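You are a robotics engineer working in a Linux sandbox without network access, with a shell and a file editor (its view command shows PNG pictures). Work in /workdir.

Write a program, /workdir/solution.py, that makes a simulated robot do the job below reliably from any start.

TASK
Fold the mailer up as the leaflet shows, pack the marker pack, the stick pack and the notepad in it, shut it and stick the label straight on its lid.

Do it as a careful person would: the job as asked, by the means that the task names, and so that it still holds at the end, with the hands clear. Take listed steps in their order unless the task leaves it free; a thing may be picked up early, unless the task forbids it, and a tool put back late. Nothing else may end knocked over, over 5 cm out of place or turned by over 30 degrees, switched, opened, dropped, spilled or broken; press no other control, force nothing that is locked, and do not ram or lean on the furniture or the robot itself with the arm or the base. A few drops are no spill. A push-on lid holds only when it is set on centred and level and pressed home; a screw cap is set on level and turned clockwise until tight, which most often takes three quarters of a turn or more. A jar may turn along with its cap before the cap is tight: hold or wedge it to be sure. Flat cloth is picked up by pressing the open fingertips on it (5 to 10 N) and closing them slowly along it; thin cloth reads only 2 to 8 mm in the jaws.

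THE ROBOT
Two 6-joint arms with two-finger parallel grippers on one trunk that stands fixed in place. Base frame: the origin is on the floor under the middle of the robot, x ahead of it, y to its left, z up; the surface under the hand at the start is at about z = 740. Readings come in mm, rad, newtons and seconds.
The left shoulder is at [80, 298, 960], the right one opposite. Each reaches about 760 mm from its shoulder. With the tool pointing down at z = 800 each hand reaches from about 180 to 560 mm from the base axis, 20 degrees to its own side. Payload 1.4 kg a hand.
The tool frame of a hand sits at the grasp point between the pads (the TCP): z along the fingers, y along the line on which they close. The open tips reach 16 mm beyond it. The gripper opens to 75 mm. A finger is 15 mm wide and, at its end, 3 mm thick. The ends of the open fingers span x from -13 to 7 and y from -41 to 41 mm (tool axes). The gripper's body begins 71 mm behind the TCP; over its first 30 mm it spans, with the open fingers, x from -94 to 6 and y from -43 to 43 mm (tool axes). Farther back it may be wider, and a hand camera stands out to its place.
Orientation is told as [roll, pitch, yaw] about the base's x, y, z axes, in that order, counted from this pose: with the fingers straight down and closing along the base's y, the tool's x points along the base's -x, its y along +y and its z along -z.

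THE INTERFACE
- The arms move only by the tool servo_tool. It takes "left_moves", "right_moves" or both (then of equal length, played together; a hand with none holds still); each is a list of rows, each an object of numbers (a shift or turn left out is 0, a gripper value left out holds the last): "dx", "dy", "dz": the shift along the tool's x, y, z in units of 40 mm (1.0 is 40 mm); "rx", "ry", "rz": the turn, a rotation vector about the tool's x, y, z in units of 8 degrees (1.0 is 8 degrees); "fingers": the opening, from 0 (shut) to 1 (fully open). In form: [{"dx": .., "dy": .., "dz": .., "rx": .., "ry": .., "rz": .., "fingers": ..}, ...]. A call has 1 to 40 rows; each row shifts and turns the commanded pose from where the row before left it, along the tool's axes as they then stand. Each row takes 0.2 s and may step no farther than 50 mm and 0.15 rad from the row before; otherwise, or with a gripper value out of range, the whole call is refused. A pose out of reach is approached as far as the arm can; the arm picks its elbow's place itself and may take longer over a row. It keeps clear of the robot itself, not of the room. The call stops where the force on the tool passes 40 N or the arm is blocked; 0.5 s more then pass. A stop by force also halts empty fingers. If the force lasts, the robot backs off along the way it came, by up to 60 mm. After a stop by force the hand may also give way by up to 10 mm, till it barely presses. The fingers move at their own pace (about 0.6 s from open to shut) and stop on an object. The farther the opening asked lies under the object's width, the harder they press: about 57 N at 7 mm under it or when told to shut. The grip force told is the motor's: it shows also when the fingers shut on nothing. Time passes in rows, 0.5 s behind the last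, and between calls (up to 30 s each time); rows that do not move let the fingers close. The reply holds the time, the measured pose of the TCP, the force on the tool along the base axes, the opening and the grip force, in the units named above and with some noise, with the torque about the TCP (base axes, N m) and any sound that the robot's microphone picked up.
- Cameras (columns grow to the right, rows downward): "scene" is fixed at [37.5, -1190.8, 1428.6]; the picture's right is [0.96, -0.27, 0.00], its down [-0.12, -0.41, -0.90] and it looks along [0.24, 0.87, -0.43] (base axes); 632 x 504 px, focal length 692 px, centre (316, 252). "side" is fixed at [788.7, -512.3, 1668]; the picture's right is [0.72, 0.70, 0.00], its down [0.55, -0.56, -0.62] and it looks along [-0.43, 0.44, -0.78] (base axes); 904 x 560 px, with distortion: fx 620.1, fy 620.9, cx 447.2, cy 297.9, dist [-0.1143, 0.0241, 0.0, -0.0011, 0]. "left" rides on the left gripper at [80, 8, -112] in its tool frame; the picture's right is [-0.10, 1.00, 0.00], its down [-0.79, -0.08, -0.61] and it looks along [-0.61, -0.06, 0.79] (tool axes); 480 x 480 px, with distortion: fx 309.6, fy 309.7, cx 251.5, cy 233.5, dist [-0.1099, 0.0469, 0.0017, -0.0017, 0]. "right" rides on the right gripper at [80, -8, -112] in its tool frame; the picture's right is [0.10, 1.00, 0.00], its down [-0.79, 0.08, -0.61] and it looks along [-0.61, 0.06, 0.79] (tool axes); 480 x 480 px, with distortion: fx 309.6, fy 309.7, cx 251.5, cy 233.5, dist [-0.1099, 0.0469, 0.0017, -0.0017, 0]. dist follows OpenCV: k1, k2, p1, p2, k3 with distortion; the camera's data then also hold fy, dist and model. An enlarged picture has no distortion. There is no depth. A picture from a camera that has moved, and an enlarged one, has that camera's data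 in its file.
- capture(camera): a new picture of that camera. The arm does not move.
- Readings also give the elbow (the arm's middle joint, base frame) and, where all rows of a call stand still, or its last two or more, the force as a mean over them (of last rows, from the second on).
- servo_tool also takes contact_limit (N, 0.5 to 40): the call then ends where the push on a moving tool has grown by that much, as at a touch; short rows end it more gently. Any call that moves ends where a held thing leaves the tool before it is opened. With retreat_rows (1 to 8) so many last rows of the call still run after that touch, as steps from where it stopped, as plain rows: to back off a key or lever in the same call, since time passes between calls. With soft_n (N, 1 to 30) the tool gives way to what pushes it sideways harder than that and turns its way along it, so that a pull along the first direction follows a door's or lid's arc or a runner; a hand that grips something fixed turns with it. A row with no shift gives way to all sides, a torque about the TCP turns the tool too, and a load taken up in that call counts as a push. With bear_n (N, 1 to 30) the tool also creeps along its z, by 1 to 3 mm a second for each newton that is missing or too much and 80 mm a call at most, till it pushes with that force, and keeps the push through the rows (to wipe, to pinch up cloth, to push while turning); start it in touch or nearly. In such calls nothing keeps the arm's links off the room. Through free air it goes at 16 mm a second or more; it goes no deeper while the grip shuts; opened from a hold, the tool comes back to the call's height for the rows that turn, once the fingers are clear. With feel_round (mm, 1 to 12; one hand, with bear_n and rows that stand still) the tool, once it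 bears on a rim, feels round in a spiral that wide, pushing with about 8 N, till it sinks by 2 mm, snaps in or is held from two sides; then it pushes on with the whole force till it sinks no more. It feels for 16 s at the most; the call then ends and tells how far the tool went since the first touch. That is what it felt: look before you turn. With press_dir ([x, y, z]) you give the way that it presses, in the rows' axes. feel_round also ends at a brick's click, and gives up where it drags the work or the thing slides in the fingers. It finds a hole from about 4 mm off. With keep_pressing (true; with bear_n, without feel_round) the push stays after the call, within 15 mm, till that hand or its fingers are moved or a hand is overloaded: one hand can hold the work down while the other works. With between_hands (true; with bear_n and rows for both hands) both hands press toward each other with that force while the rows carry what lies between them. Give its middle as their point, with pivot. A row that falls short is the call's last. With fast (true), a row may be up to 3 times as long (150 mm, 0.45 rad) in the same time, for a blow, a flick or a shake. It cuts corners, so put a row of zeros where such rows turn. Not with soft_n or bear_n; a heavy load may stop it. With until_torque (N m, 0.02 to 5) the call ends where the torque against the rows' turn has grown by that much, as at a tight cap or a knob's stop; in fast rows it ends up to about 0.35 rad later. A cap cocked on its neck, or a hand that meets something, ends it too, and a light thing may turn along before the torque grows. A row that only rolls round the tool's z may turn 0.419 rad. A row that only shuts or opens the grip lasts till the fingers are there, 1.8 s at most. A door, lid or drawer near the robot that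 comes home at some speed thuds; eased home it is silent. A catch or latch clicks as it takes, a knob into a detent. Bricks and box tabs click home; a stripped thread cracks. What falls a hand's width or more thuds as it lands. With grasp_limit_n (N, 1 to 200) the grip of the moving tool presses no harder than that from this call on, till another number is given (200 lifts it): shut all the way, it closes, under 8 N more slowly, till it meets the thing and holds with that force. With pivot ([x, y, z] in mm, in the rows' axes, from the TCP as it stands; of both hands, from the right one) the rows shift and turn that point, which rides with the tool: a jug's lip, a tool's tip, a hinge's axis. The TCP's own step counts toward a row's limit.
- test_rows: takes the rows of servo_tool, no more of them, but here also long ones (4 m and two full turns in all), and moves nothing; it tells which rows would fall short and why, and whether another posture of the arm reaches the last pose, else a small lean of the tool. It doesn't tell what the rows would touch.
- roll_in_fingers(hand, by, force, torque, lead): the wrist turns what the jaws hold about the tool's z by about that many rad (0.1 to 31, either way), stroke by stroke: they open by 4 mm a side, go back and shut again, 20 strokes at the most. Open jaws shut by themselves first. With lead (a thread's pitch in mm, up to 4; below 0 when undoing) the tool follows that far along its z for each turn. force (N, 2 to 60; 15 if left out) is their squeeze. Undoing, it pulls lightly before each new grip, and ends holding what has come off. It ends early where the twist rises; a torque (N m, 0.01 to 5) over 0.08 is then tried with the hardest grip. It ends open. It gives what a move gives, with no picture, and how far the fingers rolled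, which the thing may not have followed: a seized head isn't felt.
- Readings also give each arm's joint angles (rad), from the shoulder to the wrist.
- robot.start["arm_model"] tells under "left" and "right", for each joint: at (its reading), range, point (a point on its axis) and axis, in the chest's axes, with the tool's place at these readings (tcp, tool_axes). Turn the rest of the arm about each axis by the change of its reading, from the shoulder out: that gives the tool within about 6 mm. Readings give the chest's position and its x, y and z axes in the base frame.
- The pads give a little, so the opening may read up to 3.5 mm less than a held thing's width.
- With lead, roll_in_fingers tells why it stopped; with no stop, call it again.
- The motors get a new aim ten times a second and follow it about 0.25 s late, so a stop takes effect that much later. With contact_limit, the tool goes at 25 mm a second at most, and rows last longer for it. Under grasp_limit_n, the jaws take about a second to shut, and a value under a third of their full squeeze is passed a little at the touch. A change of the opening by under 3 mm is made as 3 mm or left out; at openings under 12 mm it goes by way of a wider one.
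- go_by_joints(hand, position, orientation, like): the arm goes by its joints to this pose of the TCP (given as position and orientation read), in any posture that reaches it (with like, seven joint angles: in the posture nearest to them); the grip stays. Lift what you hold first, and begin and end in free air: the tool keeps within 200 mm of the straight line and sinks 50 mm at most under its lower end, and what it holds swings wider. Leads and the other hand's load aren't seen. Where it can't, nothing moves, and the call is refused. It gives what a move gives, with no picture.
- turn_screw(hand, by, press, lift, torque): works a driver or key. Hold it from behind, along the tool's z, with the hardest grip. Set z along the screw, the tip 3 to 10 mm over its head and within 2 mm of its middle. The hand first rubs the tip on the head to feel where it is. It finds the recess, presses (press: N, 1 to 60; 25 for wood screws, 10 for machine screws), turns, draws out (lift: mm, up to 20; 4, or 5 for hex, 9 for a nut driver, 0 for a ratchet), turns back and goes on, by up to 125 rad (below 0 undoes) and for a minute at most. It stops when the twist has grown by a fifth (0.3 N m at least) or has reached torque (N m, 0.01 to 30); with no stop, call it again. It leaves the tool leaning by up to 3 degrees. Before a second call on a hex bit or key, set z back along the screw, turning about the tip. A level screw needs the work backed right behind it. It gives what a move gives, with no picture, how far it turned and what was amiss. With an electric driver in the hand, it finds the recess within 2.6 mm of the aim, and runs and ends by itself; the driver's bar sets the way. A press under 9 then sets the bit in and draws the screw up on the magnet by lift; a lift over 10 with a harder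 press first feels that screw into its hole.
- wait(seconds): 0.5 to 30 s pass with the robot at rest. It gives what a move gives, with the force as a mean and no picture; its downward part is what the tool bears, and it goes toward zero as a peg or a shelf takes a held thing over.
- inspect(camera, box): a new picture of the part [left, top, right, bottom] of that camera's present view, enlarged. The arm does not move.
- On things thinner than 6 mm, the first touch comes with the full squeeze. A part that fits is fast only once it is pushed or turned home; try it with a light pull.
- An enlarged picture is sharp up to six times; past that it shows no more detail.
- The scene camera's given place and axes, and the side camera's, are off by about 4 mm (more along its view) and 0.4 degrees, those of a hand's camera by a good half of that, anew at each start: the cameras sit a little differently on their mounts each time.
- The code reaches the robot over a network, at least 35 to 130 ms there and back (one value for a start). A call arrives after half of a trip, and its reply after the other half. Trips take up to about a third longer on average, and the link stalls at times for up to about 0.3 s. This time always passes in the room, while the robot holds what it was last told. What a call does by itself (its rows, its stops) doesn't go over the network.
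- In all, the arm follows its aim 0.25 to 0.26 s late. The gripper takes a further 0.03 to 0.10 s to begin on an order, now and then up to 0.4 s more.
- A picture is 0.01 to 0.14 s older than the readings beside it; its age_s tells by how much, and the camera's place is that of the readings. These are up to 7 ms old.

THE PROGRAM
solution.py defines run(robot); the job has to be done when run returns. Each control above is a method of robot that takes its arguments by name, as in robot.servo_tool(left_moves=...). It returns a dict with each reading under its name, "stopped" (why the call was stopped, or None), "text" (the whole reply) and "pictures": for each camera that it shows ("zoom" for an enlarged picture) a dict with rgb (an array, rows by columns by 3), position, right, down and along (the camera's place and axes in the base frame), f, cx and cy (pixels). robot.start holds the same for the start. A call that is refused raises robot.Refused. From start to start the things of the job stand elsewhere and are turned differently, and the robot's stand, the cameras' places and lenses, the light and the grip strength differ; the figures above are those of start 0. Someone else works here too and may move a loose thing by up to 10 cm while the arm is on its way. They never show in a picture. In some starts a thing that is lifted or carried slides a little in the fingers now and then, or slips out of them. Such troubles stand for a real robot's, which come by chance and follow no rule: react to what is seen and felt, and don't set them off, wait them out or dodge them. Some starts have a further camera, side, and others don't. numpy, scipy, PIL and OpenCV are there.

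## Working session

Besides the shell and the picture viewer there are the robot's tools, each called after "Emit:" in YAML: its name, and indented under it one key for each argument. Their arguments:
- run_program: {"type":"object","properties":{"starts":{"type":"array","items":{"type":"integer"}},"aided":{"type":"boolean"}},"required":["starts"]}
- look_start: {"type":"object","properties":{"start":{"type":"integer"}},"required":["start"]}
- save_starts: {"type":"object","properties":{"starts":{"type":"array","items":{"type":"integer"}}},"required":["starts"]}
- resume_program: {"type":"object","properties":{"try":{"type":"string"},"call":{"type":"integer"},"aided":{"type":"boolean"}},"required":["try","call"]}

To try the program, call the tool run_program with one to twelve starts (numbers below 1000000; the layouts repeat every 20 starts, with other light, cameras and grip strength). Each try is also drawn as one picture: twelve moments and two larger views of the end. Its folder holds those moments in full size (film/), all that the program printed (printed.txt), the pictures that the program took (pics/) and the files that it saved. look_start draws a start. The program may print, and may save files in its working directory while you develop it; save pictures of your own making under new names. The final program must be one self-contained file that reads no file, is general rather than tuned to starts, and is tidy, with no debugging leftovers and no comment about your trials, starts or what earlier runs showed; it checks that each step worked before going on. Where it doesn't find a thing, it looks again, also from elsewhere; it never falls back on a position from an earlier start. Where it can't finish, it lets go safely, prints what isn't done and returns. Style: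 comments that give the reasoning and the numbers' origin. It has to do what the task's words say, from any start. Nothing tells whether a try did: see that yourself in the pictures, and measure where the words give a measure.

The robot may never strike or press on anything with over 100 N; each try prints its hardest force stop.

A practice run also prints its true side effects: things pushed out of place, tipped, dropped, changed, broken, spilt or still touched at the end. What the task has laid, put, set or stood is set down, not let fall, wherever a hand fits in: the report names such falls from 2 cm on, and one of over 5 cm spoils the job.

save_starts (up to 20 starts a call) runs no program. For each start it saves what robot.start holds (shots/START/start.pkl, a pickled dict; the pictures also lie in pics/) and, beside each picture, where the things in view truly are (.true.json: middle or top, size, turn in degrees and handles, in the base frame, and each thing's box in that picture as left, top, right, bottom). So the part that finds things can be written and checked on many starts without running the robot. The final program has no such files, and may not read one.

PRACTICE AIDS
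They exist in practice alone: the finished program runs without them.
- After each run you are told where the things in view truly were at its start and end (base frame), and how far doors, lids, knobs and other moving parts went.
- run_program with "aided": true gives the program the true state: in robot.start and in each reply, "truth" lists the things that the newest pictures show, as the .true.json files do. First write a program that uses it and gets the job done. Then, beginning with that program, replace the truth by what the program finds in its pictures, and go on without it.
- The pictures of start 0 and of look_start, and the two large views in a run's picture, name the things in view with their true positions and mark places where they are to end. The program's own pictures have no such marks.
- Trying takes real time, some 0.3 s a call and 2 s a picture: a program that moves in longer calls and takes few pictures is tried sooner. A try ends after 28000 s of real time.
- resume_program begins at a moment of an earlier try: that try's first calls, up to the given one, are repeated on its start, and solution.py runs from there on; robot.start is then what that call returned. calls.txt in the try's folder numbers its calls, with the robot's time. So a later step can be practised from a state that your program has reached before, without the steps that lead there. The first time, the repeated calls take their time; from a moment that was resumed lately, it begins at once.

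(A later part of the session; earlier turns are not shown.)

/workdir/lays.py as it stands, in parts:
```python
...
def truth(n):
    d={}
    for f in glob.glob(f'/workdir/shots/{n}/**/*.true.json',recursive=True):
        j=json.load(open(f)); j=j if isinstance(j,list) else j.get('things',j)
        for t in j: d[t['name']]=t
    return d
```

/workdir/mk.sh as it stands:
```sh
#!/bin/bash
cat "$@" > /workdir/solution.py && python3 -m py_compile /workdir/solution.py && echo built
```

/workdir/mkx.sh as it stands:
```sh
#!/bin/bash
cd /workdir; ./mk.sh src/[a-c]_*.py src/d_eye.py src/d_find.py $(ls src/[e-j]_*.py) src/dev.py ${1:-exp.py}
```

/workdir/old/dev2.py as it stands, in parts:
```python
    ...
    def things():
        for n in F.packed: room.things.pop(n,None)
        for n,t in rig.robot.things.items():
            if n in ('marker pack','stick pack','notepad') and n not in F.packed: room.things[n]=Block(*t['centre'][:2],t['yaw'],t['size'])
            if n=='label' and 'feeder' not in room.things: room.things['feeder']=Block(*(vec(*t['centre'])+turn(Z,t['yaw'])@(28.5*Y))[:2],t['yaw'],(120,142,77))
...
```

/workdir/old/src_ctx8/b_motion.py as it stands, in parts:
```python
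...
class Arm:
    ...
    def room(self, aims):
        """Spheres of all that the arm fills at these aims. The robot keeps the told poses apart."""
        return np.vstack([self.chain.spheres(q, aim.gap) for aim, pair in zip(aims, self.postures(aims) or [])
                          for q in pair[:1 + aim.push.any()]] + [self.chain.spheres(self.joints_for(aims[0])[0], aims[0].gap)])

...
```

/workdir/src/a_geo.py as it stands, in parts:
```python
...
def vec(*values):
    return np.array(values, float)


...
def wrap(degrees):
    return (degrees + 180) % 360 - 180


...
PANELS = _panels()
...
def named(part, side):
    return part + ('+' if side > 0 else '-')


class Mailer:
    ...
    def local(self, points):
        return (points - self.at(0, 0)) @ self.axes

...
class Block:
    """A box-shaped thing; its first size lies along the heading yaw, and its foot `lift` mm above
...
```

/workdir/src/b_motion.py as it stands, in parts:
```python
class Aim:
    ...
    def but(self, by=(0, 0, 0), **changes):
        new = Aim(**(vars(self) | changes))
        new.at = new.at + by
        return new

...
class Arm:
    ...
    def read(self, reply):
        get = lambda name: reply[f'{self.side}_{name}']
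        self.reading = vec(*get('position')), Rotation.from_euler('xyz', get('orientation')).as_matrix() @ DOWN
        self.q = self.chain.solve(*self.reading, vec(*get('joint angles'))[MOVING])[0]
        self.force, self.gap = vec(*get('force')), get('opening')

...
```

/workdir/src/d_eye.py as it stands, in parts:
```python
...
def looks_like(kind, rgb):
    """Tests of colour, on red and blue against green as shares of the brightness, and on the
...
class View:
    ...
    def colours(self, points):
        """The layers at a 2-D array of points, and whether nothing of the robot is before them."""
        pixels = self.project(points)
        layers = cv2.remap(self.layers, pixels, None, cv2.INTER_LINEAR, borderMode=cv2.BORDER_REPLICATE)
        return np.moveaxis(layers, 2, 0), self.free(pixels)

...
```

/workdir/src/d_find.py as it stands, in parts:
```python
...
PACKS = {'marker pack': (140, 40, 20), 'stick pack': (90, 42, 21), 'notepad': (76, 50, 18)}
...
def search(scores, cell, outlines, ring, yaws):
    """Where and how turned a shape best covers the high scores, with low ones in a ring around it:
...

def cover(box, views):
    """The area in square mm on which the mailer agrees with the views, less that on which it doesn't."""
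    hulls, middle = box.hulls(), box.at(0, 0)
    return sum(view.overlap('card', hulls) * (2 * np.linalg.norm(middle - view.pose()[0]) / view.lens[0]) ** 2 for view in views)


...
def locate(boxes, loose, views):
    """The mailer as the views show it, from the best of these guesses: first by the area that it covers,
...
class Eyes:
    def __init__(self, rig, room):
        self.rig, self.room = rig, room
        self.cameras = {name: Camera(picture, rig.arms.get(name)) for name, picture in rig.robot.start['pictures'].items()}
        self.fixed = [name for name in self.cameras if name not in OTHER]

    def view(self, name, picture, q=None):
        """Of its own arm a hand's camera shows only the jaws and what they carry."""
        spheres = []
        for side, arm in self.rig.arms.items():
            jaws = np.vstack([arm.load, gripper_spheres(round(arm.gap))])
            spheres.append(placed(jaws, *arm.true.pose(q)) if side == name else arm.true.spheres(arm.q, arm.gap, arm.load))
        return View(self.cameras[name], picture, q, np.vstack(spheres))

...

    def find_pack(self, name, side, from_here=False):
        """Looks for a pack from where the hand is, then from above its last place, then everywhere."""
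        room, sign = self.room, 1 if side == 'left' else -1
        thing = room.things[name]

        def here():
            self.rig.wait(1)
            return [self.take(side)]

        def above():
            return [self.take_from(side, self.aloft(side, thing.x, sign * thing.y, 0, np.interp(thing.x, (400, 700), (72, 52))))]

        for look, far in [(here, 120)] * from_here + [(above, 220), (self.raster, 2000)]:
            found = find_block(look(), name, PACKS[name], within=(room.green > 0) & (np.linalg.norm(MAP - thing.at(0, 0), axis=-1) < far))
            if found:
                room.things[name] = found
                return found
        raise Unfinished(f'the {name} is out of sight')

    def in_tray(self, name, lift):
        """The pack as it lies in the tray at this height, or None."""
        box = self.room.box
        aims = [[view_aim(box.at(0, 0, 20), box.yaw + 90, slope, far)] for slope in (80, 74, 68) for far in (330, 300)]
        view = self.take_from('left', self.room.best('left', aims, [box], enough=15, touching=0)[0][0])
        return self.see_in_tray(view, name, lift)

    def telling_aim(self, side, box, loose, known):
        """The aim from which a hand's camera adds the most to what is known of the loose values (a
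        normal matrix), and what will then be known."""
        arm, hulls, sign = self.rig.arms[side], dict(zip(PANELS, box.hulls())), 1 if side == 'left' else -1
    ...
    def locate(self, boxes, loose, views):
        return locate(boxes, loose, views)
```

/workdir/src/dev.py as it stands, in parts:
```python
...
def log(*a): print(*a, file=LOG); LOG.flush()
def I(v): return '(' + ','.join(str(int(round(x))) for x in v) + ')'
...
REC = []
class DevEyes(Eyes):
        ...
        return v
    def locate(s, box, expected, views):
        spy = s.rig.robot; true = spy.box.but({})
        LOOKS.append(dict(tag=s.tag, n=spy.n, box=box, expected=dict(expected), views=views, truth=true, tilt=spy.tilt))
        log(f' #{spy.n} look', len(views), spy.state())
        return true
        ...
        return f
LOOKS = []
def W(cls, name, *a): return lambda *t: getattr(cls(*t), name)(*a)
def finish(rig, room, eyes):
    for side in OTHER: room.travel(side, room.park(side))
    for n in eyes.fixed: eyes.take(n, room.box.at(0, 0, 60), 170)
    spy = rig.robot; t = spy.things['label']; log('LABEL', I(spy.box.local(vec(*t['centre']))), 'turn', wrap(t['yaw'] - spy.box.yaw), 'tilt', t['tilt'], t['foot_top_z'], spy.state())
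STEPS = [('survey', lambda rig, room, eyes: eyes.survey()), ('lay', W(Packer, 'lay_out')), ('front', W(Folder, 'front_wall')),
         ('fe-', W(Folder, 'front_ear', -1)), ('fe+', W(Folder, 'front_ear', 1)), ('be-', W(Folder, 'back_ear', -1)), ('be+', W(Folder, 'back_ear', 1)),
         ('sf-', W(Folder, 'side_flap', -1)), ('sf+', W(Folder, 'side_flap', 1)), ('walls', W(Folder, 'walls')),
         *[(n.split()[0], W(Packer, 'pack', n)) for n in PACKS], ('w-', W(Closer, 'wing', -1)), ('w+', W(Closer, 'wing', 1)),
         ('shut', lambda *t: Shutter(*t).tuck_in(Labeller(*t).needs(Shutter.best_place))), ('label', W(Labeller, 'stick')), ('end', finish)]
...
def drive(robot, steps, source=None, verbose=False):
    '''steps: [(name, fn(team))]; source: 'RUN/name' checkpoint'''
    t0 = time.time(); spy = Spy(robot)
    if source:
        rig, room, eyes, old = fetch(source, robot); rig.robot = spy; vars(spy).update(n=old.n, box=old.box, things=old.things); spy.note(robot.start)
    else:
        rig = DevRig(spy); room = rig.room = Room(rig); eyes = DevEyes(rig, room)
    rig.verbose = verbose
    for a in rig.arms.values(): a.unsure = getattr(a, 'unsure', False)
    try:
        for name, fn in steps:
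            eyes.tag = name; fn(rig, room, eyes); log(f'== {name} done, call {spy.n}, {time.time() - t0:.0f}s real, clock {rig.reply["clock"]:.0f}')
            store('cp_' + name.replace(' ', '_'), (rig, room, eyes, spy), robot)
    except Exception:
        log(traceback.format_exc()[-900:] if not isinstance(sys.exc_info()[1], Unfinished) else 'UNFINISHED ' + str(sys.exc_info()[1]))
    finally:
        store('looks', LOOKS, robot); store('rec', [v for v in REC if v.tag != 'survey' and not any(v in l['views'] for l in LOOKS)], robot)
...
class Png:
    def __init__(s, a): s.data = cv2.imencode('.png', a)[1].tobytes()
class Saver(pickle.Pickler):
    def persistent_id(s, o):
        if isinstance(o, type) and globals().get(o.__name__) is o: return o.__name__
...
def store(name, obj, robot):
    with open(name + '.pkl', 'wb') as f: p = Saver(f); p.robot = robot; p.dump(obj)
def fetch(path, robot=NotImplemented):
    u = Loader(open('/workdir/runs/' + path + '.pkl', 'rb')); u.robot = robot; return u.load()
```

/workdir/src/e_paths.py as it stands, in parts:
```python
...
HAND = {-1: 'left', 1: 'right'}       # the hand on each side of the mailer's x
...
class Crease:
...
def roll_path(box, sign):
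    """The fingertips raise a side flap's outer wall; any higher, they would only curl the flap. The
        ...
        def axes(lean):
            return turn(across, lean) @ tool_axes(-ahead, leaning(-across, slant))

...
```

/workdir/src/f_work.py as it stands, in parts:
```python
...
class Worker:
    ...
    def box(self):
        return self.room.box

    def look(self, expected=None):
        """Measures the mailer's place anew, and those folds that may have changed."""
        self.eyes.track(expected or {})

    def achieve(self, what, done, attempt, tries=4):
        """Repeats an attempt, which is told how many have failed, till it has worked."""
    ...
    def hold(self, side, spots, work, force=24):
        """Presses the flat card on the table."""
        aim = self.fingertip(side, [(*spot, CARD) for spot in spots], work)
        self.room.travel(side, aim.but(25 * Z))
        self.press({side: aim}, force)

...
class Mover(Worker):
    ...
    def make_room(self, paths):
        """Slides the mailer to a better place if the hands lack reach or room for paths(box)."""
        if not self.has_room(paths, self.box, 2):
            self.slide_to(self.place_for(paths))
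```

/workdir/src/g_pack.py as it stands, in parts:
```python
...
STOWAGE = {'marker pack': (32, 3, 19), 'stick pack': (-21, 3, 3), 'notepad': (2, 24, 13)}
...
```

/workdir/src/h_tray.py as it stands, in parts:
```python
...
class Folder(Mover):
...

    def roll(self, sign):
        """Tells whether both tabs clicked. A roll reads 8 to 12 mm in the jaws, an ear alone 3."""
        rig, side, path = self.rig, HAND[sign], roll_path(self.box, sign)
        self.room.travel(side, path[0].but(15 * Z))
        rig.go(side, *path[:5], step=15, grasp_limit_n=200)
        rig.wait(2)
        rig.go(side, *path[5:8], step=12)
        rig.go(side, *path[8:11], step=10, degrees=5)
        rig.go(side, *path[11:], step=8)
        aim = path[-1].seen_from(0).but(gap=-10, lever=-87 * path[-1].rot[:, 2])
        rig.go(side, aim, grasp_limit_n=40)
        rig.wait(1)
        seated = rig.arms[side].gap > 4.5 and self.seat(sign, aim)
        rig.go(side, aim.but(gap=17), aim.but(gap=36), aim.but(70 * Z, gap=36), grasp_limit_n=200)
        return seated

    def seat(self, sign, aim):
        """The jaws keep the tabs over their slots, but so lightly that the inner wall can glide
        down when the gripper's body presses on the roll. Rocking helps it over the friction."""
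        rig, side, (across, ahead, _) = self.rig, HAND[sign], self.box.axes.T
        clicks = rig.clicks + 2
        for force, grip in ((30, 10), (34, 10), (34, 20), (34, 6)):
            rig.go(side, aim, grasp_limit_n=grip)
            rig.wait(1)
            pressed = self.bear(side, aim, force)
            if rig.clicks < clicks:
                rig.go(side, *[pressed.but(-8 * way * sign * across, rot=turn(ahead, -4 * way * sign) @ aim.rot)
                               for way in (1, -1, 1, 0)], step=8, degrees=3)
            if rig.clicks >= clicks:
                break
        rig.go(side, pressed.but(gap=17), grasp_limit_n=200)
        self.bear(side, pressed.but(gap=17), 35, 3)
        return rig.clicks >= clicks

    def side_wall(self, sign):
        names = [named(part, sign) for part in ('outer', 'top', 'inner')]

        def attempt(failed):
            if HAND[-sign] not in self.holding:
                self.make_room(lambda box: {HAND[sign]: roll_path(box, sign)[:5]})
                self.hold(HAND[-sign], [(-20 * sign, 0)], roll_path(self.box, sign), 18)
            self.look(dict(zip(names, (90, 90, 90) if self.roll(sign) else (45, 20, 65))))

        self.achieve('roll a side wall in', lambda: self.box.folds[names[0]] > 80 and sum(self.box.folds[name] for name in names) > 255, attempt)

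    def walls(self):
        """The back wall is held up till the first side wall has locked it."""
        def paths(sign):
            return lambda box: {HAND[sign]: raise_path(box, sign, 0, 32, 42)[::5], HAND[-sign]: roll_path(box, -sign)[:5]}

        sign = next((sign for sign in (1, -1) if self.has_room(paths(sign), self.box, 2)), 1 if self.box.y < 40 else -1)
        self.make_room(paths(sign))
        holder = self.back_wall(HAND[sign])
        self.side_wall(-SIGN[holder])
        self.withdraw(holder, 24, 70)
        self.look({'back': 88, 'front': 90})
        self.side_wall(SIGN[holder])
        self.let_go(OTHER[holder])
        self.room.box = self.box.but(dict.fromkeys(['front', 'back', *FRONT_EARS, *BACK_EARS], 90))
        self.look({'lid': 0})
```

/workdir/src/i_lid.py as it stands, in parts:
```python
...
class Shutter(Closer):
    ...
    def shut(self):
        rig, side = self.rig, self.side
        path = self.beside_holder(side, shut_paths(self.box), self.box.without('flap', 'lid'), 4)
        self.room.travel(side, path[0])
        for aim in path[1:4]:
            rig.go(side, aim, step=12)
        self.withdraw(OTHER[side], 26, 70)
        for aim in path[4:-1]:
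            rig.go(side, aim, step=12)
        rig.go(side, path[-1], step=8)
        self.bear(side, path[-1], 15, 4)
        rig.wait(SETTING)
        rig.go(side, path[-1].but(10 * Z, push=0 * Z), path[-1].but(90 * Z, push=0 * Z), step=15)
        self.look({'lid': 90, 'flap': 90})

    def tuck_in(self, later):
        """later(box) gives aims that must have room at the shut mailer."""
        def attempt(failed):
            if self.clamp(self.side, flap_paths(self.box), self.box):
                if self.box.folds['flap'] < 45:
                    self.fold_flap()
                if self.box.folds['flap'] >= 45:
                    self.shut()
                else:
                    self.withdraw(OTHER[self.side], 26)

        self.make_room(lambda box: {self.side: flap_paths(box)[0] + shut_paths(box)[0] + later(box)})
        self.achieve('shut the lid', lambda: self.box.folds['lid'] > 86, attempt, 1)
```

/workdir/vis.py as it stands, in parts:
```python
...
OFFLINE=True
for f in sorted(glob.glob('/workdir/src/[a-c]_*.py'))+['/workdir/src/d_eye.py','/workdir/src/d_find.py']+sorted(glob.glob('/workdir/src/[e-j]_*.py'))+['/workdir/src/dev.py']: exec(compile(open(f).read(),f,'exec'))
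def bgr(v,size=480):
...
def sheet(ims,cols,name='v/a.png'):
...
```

View /workdir/v/a.png

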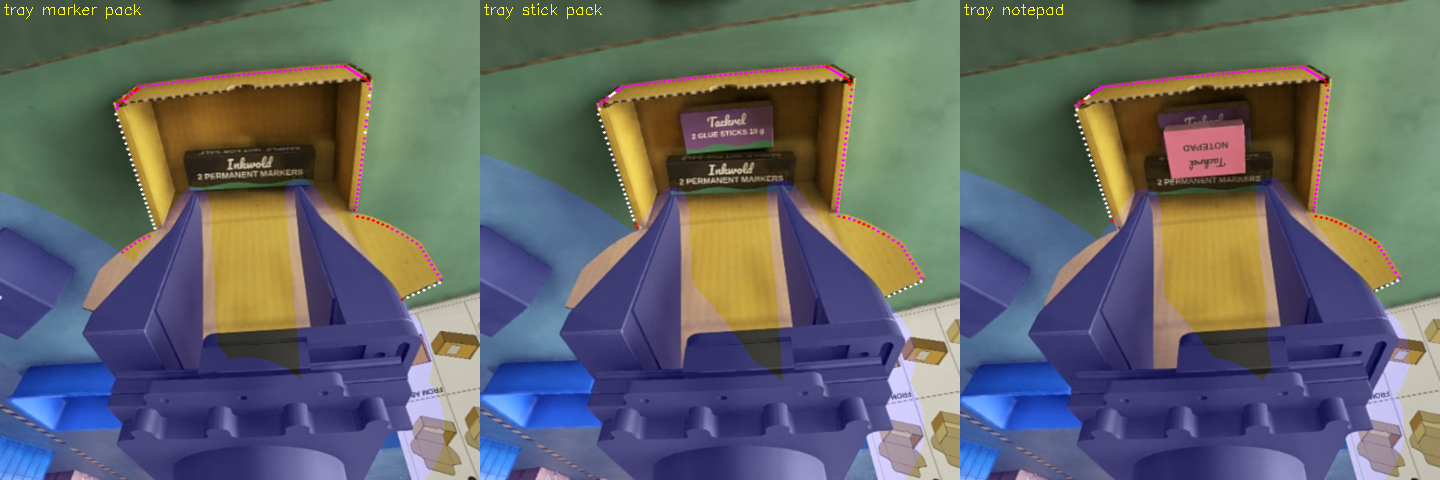

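```bash
cd /workdir && python3 - <<'E'
import re
p='src/d_find.py'; s=open(p).read()
s=s.replace('''def cover(box, views):''','''def find_in_tray(box, view, name, lift):
    """The pack that lies in the tray with its foot at this height, or None. The card tints the light in
    there, so a pack is told by being less yellow than the card around it."""
    size, cell = PACKS[name], 2.5
    grid = np.stack(np.meshgrid(np.arange(-95, 96, cell), np.arange(-62, 63, cell), lift + size[2], indexing='ij'), -1)[:, :, 0]
    rgb, free = view.colours(box.at(0, 0) + grid @ box.axes.T)
    yellow = np.minimum(rgb[0], rgb[1]) - rgb[2]
    pack = (yellow < 0.62 * np.percentile(yellow, 60)) & (name == 'marker pack' or looks_like(name, rgb))
    scores = ndimage.grey_closing(free * (np.float32(2) * pack - 1), 6)
    agreement, at, yaw = search(scores, cell, [Block(0, 0, 0, size).outline], 12, range(-90, 90, 5))
    return Block(*box.at(*grid[at])[:2], box.yaw + yaw, size, lift) if agreement > 0.35 else None


def cover(box, views):''')
s=s.replace("        return self.see_in_tray(view, name, lift)\n","        return self.see_in_tray(view, name, lift)\n\n    def see_in_tray(self, view, name, lift):\n        return find_in_tray(self.room.box, view, name, lift)\n")
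open(p,'w').write(s)

p='src/dev.py'; s=open(p).read()
a=s.index('    def locate(s, box, expected, views):'); b=s.index('    def find_pack(s')
s=s[:a]+'''    def locate(s, boxes, loose, views):
        spy = s.rig.robot; t = spy.box.but({}); t0 = time.process_time()
        b, share = locate(boxes, loose, views)
        LOOKS.append(dict(tag=s.tag, n=spy.n, box=boxes[0], boxes=boxes, expected={k: boxes[0].folds[k] for k in loose}, views=views, truth=t, tilt=spy.tilt, got=b))
        e = t.local(b.at(0, 0)); bad = [k for k in PANELS if abs(b.folds[k] - t.folds[k]) > 4 and k not in loose]
        log(f" #{spy.n} look{len(views)} [{t.x:.0f},{t.y:.0f},{t.yaw:.0f}{' t%d' % spy.tilt if spy.tilt else ''}] e{I(e[:2])}{wrap(b.yaw - t.yaw):+.1f} sh{share:.2f} " + ' '.join(f"{k.replace(' ear', 'E')}={t.folds[k]:.0f}{b.folds[k] - t.folds[k]:+.0f}" for k in [*loose, *bad]))
        return b, share
    def track(s, *a):
        try: super().track(*a)
        finally: slim()
    def see_in_tray(s, view, name, lift):
        t = s.rig.robot.things.get(name); b = s.rig.robot.box; view.tag = 'tray ' + name; view.box = s.room.box; f = super().see_in_tray(view, name, lift)
        log(f" #{s.rig.robot.n} {name} in tray", t and f"true {I(b.local(vec(*t['centre'])))} turn {wrap(2 * (t['yaw'] - b.yaw)) / 2:.0f} tilt {t['tilt']}", 'seen', f and f"{I(s.room.box.local(f.at(0, 0))[:2])} {f.yaw - s.room.box.yaw:.0f}")
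        return f
'''+s[b:]
s=s.replace("LOOKS = []\n",'''LOOKS = []
def slim():
    for v in REC:
        if isinstance(v.rgb, np.ndarray):
            vars(v).pop('layers', None); v.maps = {}; v.rgb, v.hidden = Png(v.rgb), Png(v.hidden)
''')
s=s.replace('''    def __init__(s, a): s.data = cv2.imencode('.png', a)[1].tobytes()
''','''    def __init__(s, a): s.data = cv2.imencode('.png', a)[1].tobytes()
    def __reduce__(s): return Decode, (s.data,)
''')
s=s.replace("{time.time() - t0:.0f}s real, clock","{time.time() - t0:.0f}s real, cpu {time.process_time():.0f}, clock")
s=s.replace("            store('cp_' + name","            slim(); store('cp_' + name")
open(p,'w').write(s)

p='src/h_tray.py'; s=open(p).read()
a=s.index('    def side_wall(self, sign):'); b=s.index('    def walls(self):')
s=s[:a]+'''    def side_wall(self, sign):
        """The pictures do not show the tabs; their two clicks tell that the wall is locked."""
        names, clicks = [named(part, sign) for part in ('outer', 'top', 'inner')], self.rig.clicks + 2

        def attempt(failed):
            if HAND[-sign] not in self.holding:
                self.make_room(lambda box: {HAND[sign]: roll_path(box, sign)[:5]})
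                self.hold(HAND[-sign], [(-20 * sign, 0)], roll_path(self.box, sign), 18)
            self.roll(sign, clicks)
            if self.rig.clicks < clicks:
                self.look(dict(zip(names, (45, 20, 65))))

        self.achieve('roll a side wall in', lambda: self.rig.clicks >= clicks, attempt)
        self.room.box = self.box.but(dict.fromkeys(names, 90))

'''+s[b:]
s=s.replace('''    def roll(self, sign):
        """Tells whether both tabs clicked. A roll reads 8 to 12 mm in the jaws, an ear alone 3."""''','''    def roll(self, sign, clicks):
        """A roll reads 8 to 12 mm in the jaws, an ear alone 3."""''')
s=s.replace('''        seated = rig.arms[side].gap > 4.5 and self.seat(sign, aim)
''','''        if rig.arms[side].gap > 4.5:
            self.seat(sign, aim, clicks)
''').replace("        return seated\n","").replace("def seat(self, sign, aim):","def seat(self, sign, aim, clicks):").replace("        clicks = rig.clicks + 2\n        for force","        for force").replace("        return rig.clicks >= clicks\n","")
s=s.replace('''        self.look({'back': 88, 'front': 90})
''','''        self.look({'back': 89, 'front': 89})
''')
open(p,'w').write(s)
p='src/i_lid.py'; s=open(p).read()
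s=s.replace("        self.look({'lid': 90, 'flap': 90})\n","        self.room.box = self.box.but({'flap': 90})\n        self.look({'lid': 90})\n").replace("lambda: self.box.folds['lid'] > 86, attempt, 1)","lambda: self.box.folds['lid'] > 85, attempt, 1)\n        self.room.box = self.box.but(dict.fromkeys(PANELS, 90))")
open(p,'w').write(s)
E
cat > k5.py <<'E'
exec(open('vis.py').read())
R=fetch('091_start2/rec'); ims=[]
for v in R:
    if v.tag.startswith('tray'):
        v.play[:]=0; v.errors=[v.camera.error,v.play,v.camera.arm.error]; v.posed=None,None
        for name in PACKS:
            f=find_in_tray(v.truth,v,name,STOWAGE[name][1]); t=v.things[name]
            print(v.tag,name,f and (I(v.truth.local(f.at(0,0))),f.yaw-v.truth.yaw),I(v.truth.local(vec(*t['centre']))),wrap(2*(t['yaw']-v.truth.yaw))/2)
E
python3 k5.py; grep -n "seat\|def roll" src/h_tray.py
```

```text
tray marker pack marker pack ('(-3,21,0)', 0.0) (1,31,13) -2.0
tray marker pack stick pack None (-510,77,10) -52.0
tray marker pack notepad None (-468,-71,9) -37.0
tray stick pack marker pack ('(2,31,0)', 0.0) (2,37,13) -3.0
tray stick pack stick pack None (2,-15,13) 0.0
tray stick pack notepad ('(-3,-24,0)', 10.0) (-468,-48,9) -39.0
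tray notepad marker pack ('(-2,30,0)', 0.0) (3,37,13) -3.0
tray notepad stick pack None (2,-15,13) 0.0
tray notepad notepad ('(15,-15,0)', -90.0) (3,0,33) 0.0
139:    def roll(self, sign, clicks):
152:            self.seat(sign, aim, clicks)
155:    def seat(self, sign, aim, clicks):
```

```bash
cd /workdir && cat > k5.py <<'E'
exec(open('vis.py').read())
np.set_printoptions(precision=2)
R=fetch('091_start2/rec'); ims=[]
for v in R:
    if v.tag.startswith('tray'):
        v.play[:]=0; v.errors=[v.camera.error,v.play,v.camera.arm.error]; v.posed=None,None
        box=v.truth
        grid = np.stack(np.meshgrid(np.arange(-95, 96, .5), np.arange(-62, 63, .5), 24, indexing='ij'), -1)[:, :, 0]
        rgb,free=v.colours(box.at(0,0)+grid@box.axes.T)
        yellow=np.minimum(rgb[0],rgb[1])-rgb[2]; s=rgb[:3].sum(0)+30
        a=np.uint8(np.clip(np.dstack(rgb[2::-1]),0,255)); a[~free]//=2
        g=lambda m:np.dstack([np.uint8(np.clip(m,0,255))]*3)
        ims.append(np.vstack([x.transpose(1,0,2) for x in (a,g(255*(yellow<.62*np.percentile(yellow,60))),g(128+600*(rgb[2]-rgb[1])/s),g(128+600*(rgb[0]-rgb[1])/s))]))
        for nm,(x,y) in dict(floor=(-60,-40),stick=(-30,-28),pad=(-25,10),marker=(-55,28)).items():
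            c=rgb[:,2*(x+95)-6:2*(x+95)+6,2*(y+62)-6:2*(y+62)+6].mean((1,2)); S=c[:3].sum()+30
            print(v.tag,nm,c,'red %.2f blue %.2f'%((c[0]-c[1])/S,(c[2]-c[1])/S))
sheet(ims,3)
E
python3 k5.py
```

```text
tray marker pack floor [85.47 53.31 15.47  0.43] red 0.17 blue -0.21
tray marker pack stick [105.74  66.78  20.78   0.53] red 0.17 blue -0.21
tray marker pack pad [54.64 43.61 27.92  0.35] red 0.07 blue -0.10
tray marker pack marker [43.26 34.2  20.09  0.27] red 0.07 blue -0.11
tray stick pack floor [67.03 41.81 10.99  0.31] red 0.17 blue -0.21
tray stick pack stick [74.64 45.54 53.1   0.45] red 0.14 blue 0.04
tray stick pack pad [36.5  27.69 14.25  0.2 ] red 0.08 blue -0.12
tray stick pack marker [37.88 28.88 15.55  0.21] red 0.08 blue -0.12
tray notepad floor [62.15 38.59  9.71  0.3 ] red 0.17 blue -0.21
tray notepad stick [56.32 32.71 37.23  0.35] red 0.15 blue 0.03
tray notepad pad [212.25 109.29 123.36   1.22] red 0.22 blue 0.03
tray notepad marker [32.86 25.33 13.11  0.19] red 0.07 blue -0.12
```

View /workdir/v/a.png

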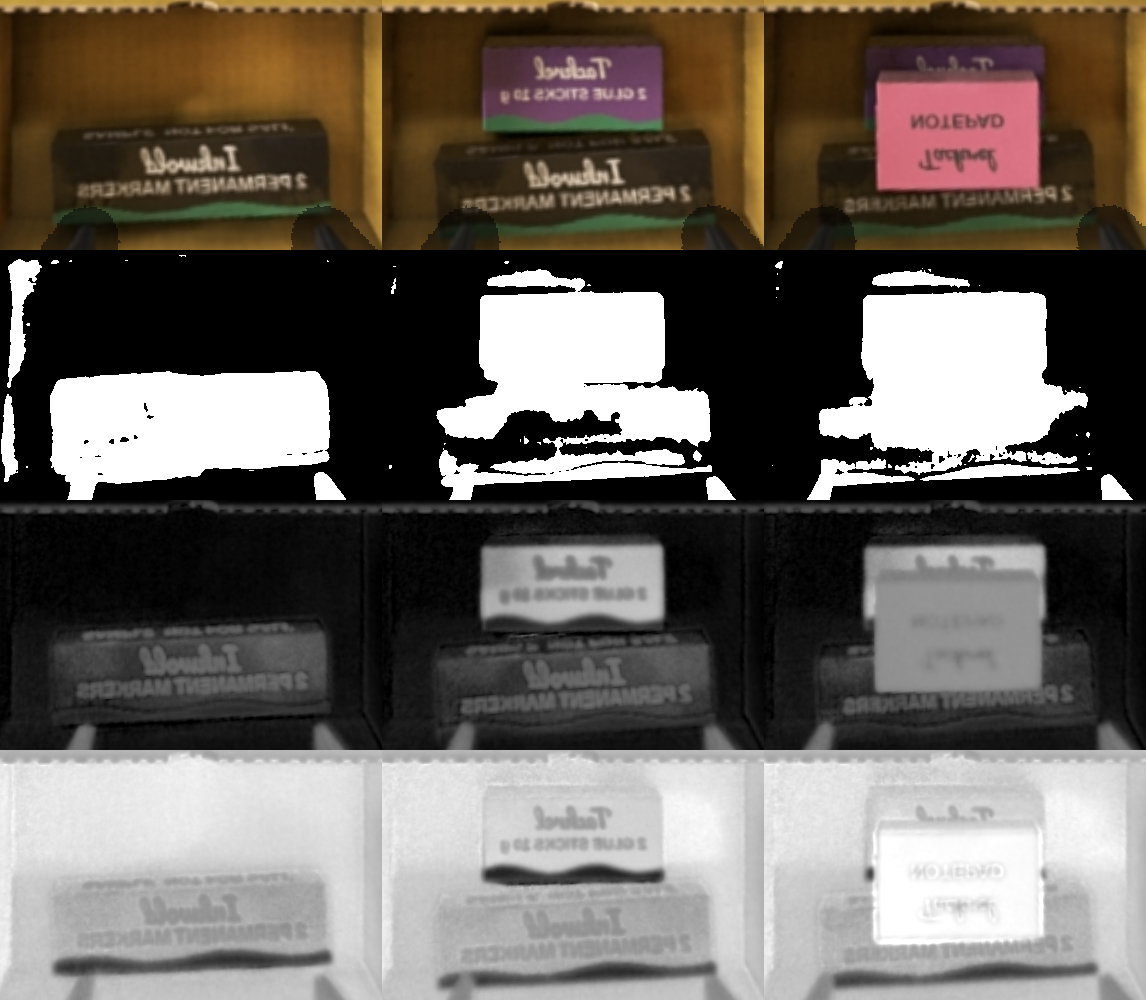

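```bash
cd /workdir && python3 - <<'E'
p='src/d_find.py'; s=open(p).read()
a=s.index('    rgb, free = view.colours(box.at(0, 0) + grid'); b=s.index('    scores = ndimage.grey_closing(free')
s=s[:a]+'''    (red, green, blue, light), free = view.colours(box.at(0, 0) + grid @ box.axes.T)
    blue = (blue - green) / (red + green + blue + 30)
    blue -= np.percentile(blue, 25)
    pack = {'marker pack': blue > 0.05, 'stick pack': blue > 0.16, 'notepad': (blue > 0.16) & (light > 0.75)}[name]
'''+s[b:]
s=s.replace("so a pack is told by being less yellow than the card around it.","so a pack is told by how much bluer it is than the card: the black one by 0.1, the others by 0.24.")
open(p,'w').write(s)
E
cat > k5.py <<'E'
exec(open('vis.py').read())
R=fetch('091_start2/rec'); ims=[]
for v in R:
    if v.tag.startswith('tray'):
        v.play[:]=0; v.errors=[v.camera.error,v.play,v.camera.arm.error]; v.posed=None,None
        for name in PACKS:
            f=find_in_tray(v.truth,v,name,STOWAGE[name][1]); t=v.things[name]
            print(v.tag,name,f and (I(v.truth.local(f.at(0,0))),f.yaw-v.truth.yaw),I(v.truth.local(vec(*t['centre']))),wrap(2*(t['yaw']-v.truth.yaw))/2)
E
python3 k5.py
cat > exp.py <<'E'
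def run(robot):
    drive(robot, STEPS)
E
./mkx.sh
cat > mon.sh <<'E'
#!/bin/bash
# logs memory and cpu of running programs
while true; do echo "$(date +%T) $(free -m | awk '/Mem/{print $3}') $(ps -eo rss,pcpu,comm --sort=-rss | grep -i python | head -12 | awk '{printf "%dM/%d%% ", $1/1024, $2}')"; sleep 60; done
E
chmod +x mon.sh; (setsid nohup ./mon.sh > mon.log 2>&1 &)
```

```text
tray marker pack marker pack ('(0,23,0)', 0.0) (1,31,13) -2.0
tray marker pack stick pack None (-510,77,10) -52.0
tray marker pack notepad None (-468,-71,9) -37.0
tray stick pack marker pack ('(2,31,0)', 0.0) (2,37,13) -3.0
tray stick pack stick pack ('(0,-22,0)', 0.0) (2,-15,13) 0.0
tray stick pack notepad ('(5,-15,0)', 25.0) (-468,-48,9) -39.0
tray notepad marker pack ('(-2,30,0)', 0.0) (3,37,13) -3.0
tray notepad stick pack ('(0,-20,0)', 0.0) (2,-15,13) 0.0
tray notepad notepad ('(0,-2,0)', 0.0) (3,0,33) 0.0
built
```

```bash
cd /workdir && python3 - <<'E'
p='src/d_find.py'; s=open(p).read()
s=s.replace("'notepad': (blue > 0.16) & (light > 0.75)}[name]","'notepad': (blue > 0.16) & (light > 0.75) & (red > 1.5 * green)}[name]")
open(p,'w').write(s)
E
python3 k5.py; ./mkx.sh
```

```text
tray marker pack marker pack ('(0,23,0)', 0.0) (1,31,13) -2.0
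tray marker pack stick pack None (-510,77,10) -52.0
tray marker pack notepad None (-468,-71,9) -37.0
tray stick pack marker pack ('(2,31,0)', 0.0) (2,37,13) -3.0
tray stick pack stick pack ('(0,-22,0)', 0.0) (2,-15,13) 0.0
tray stick pack notepad None (-468,-48,9) -39.0
tray notepad marker pack ('(-2,30,0)', 0.0) (3,37,13) -3.0
tray notepad stick pack ('(0,-20,0)', 0.0) (2,-15,13) 0.0
tray notepad notepad ('(0,-2,0)', 0.0) (3,0,33) 0.0
built
```

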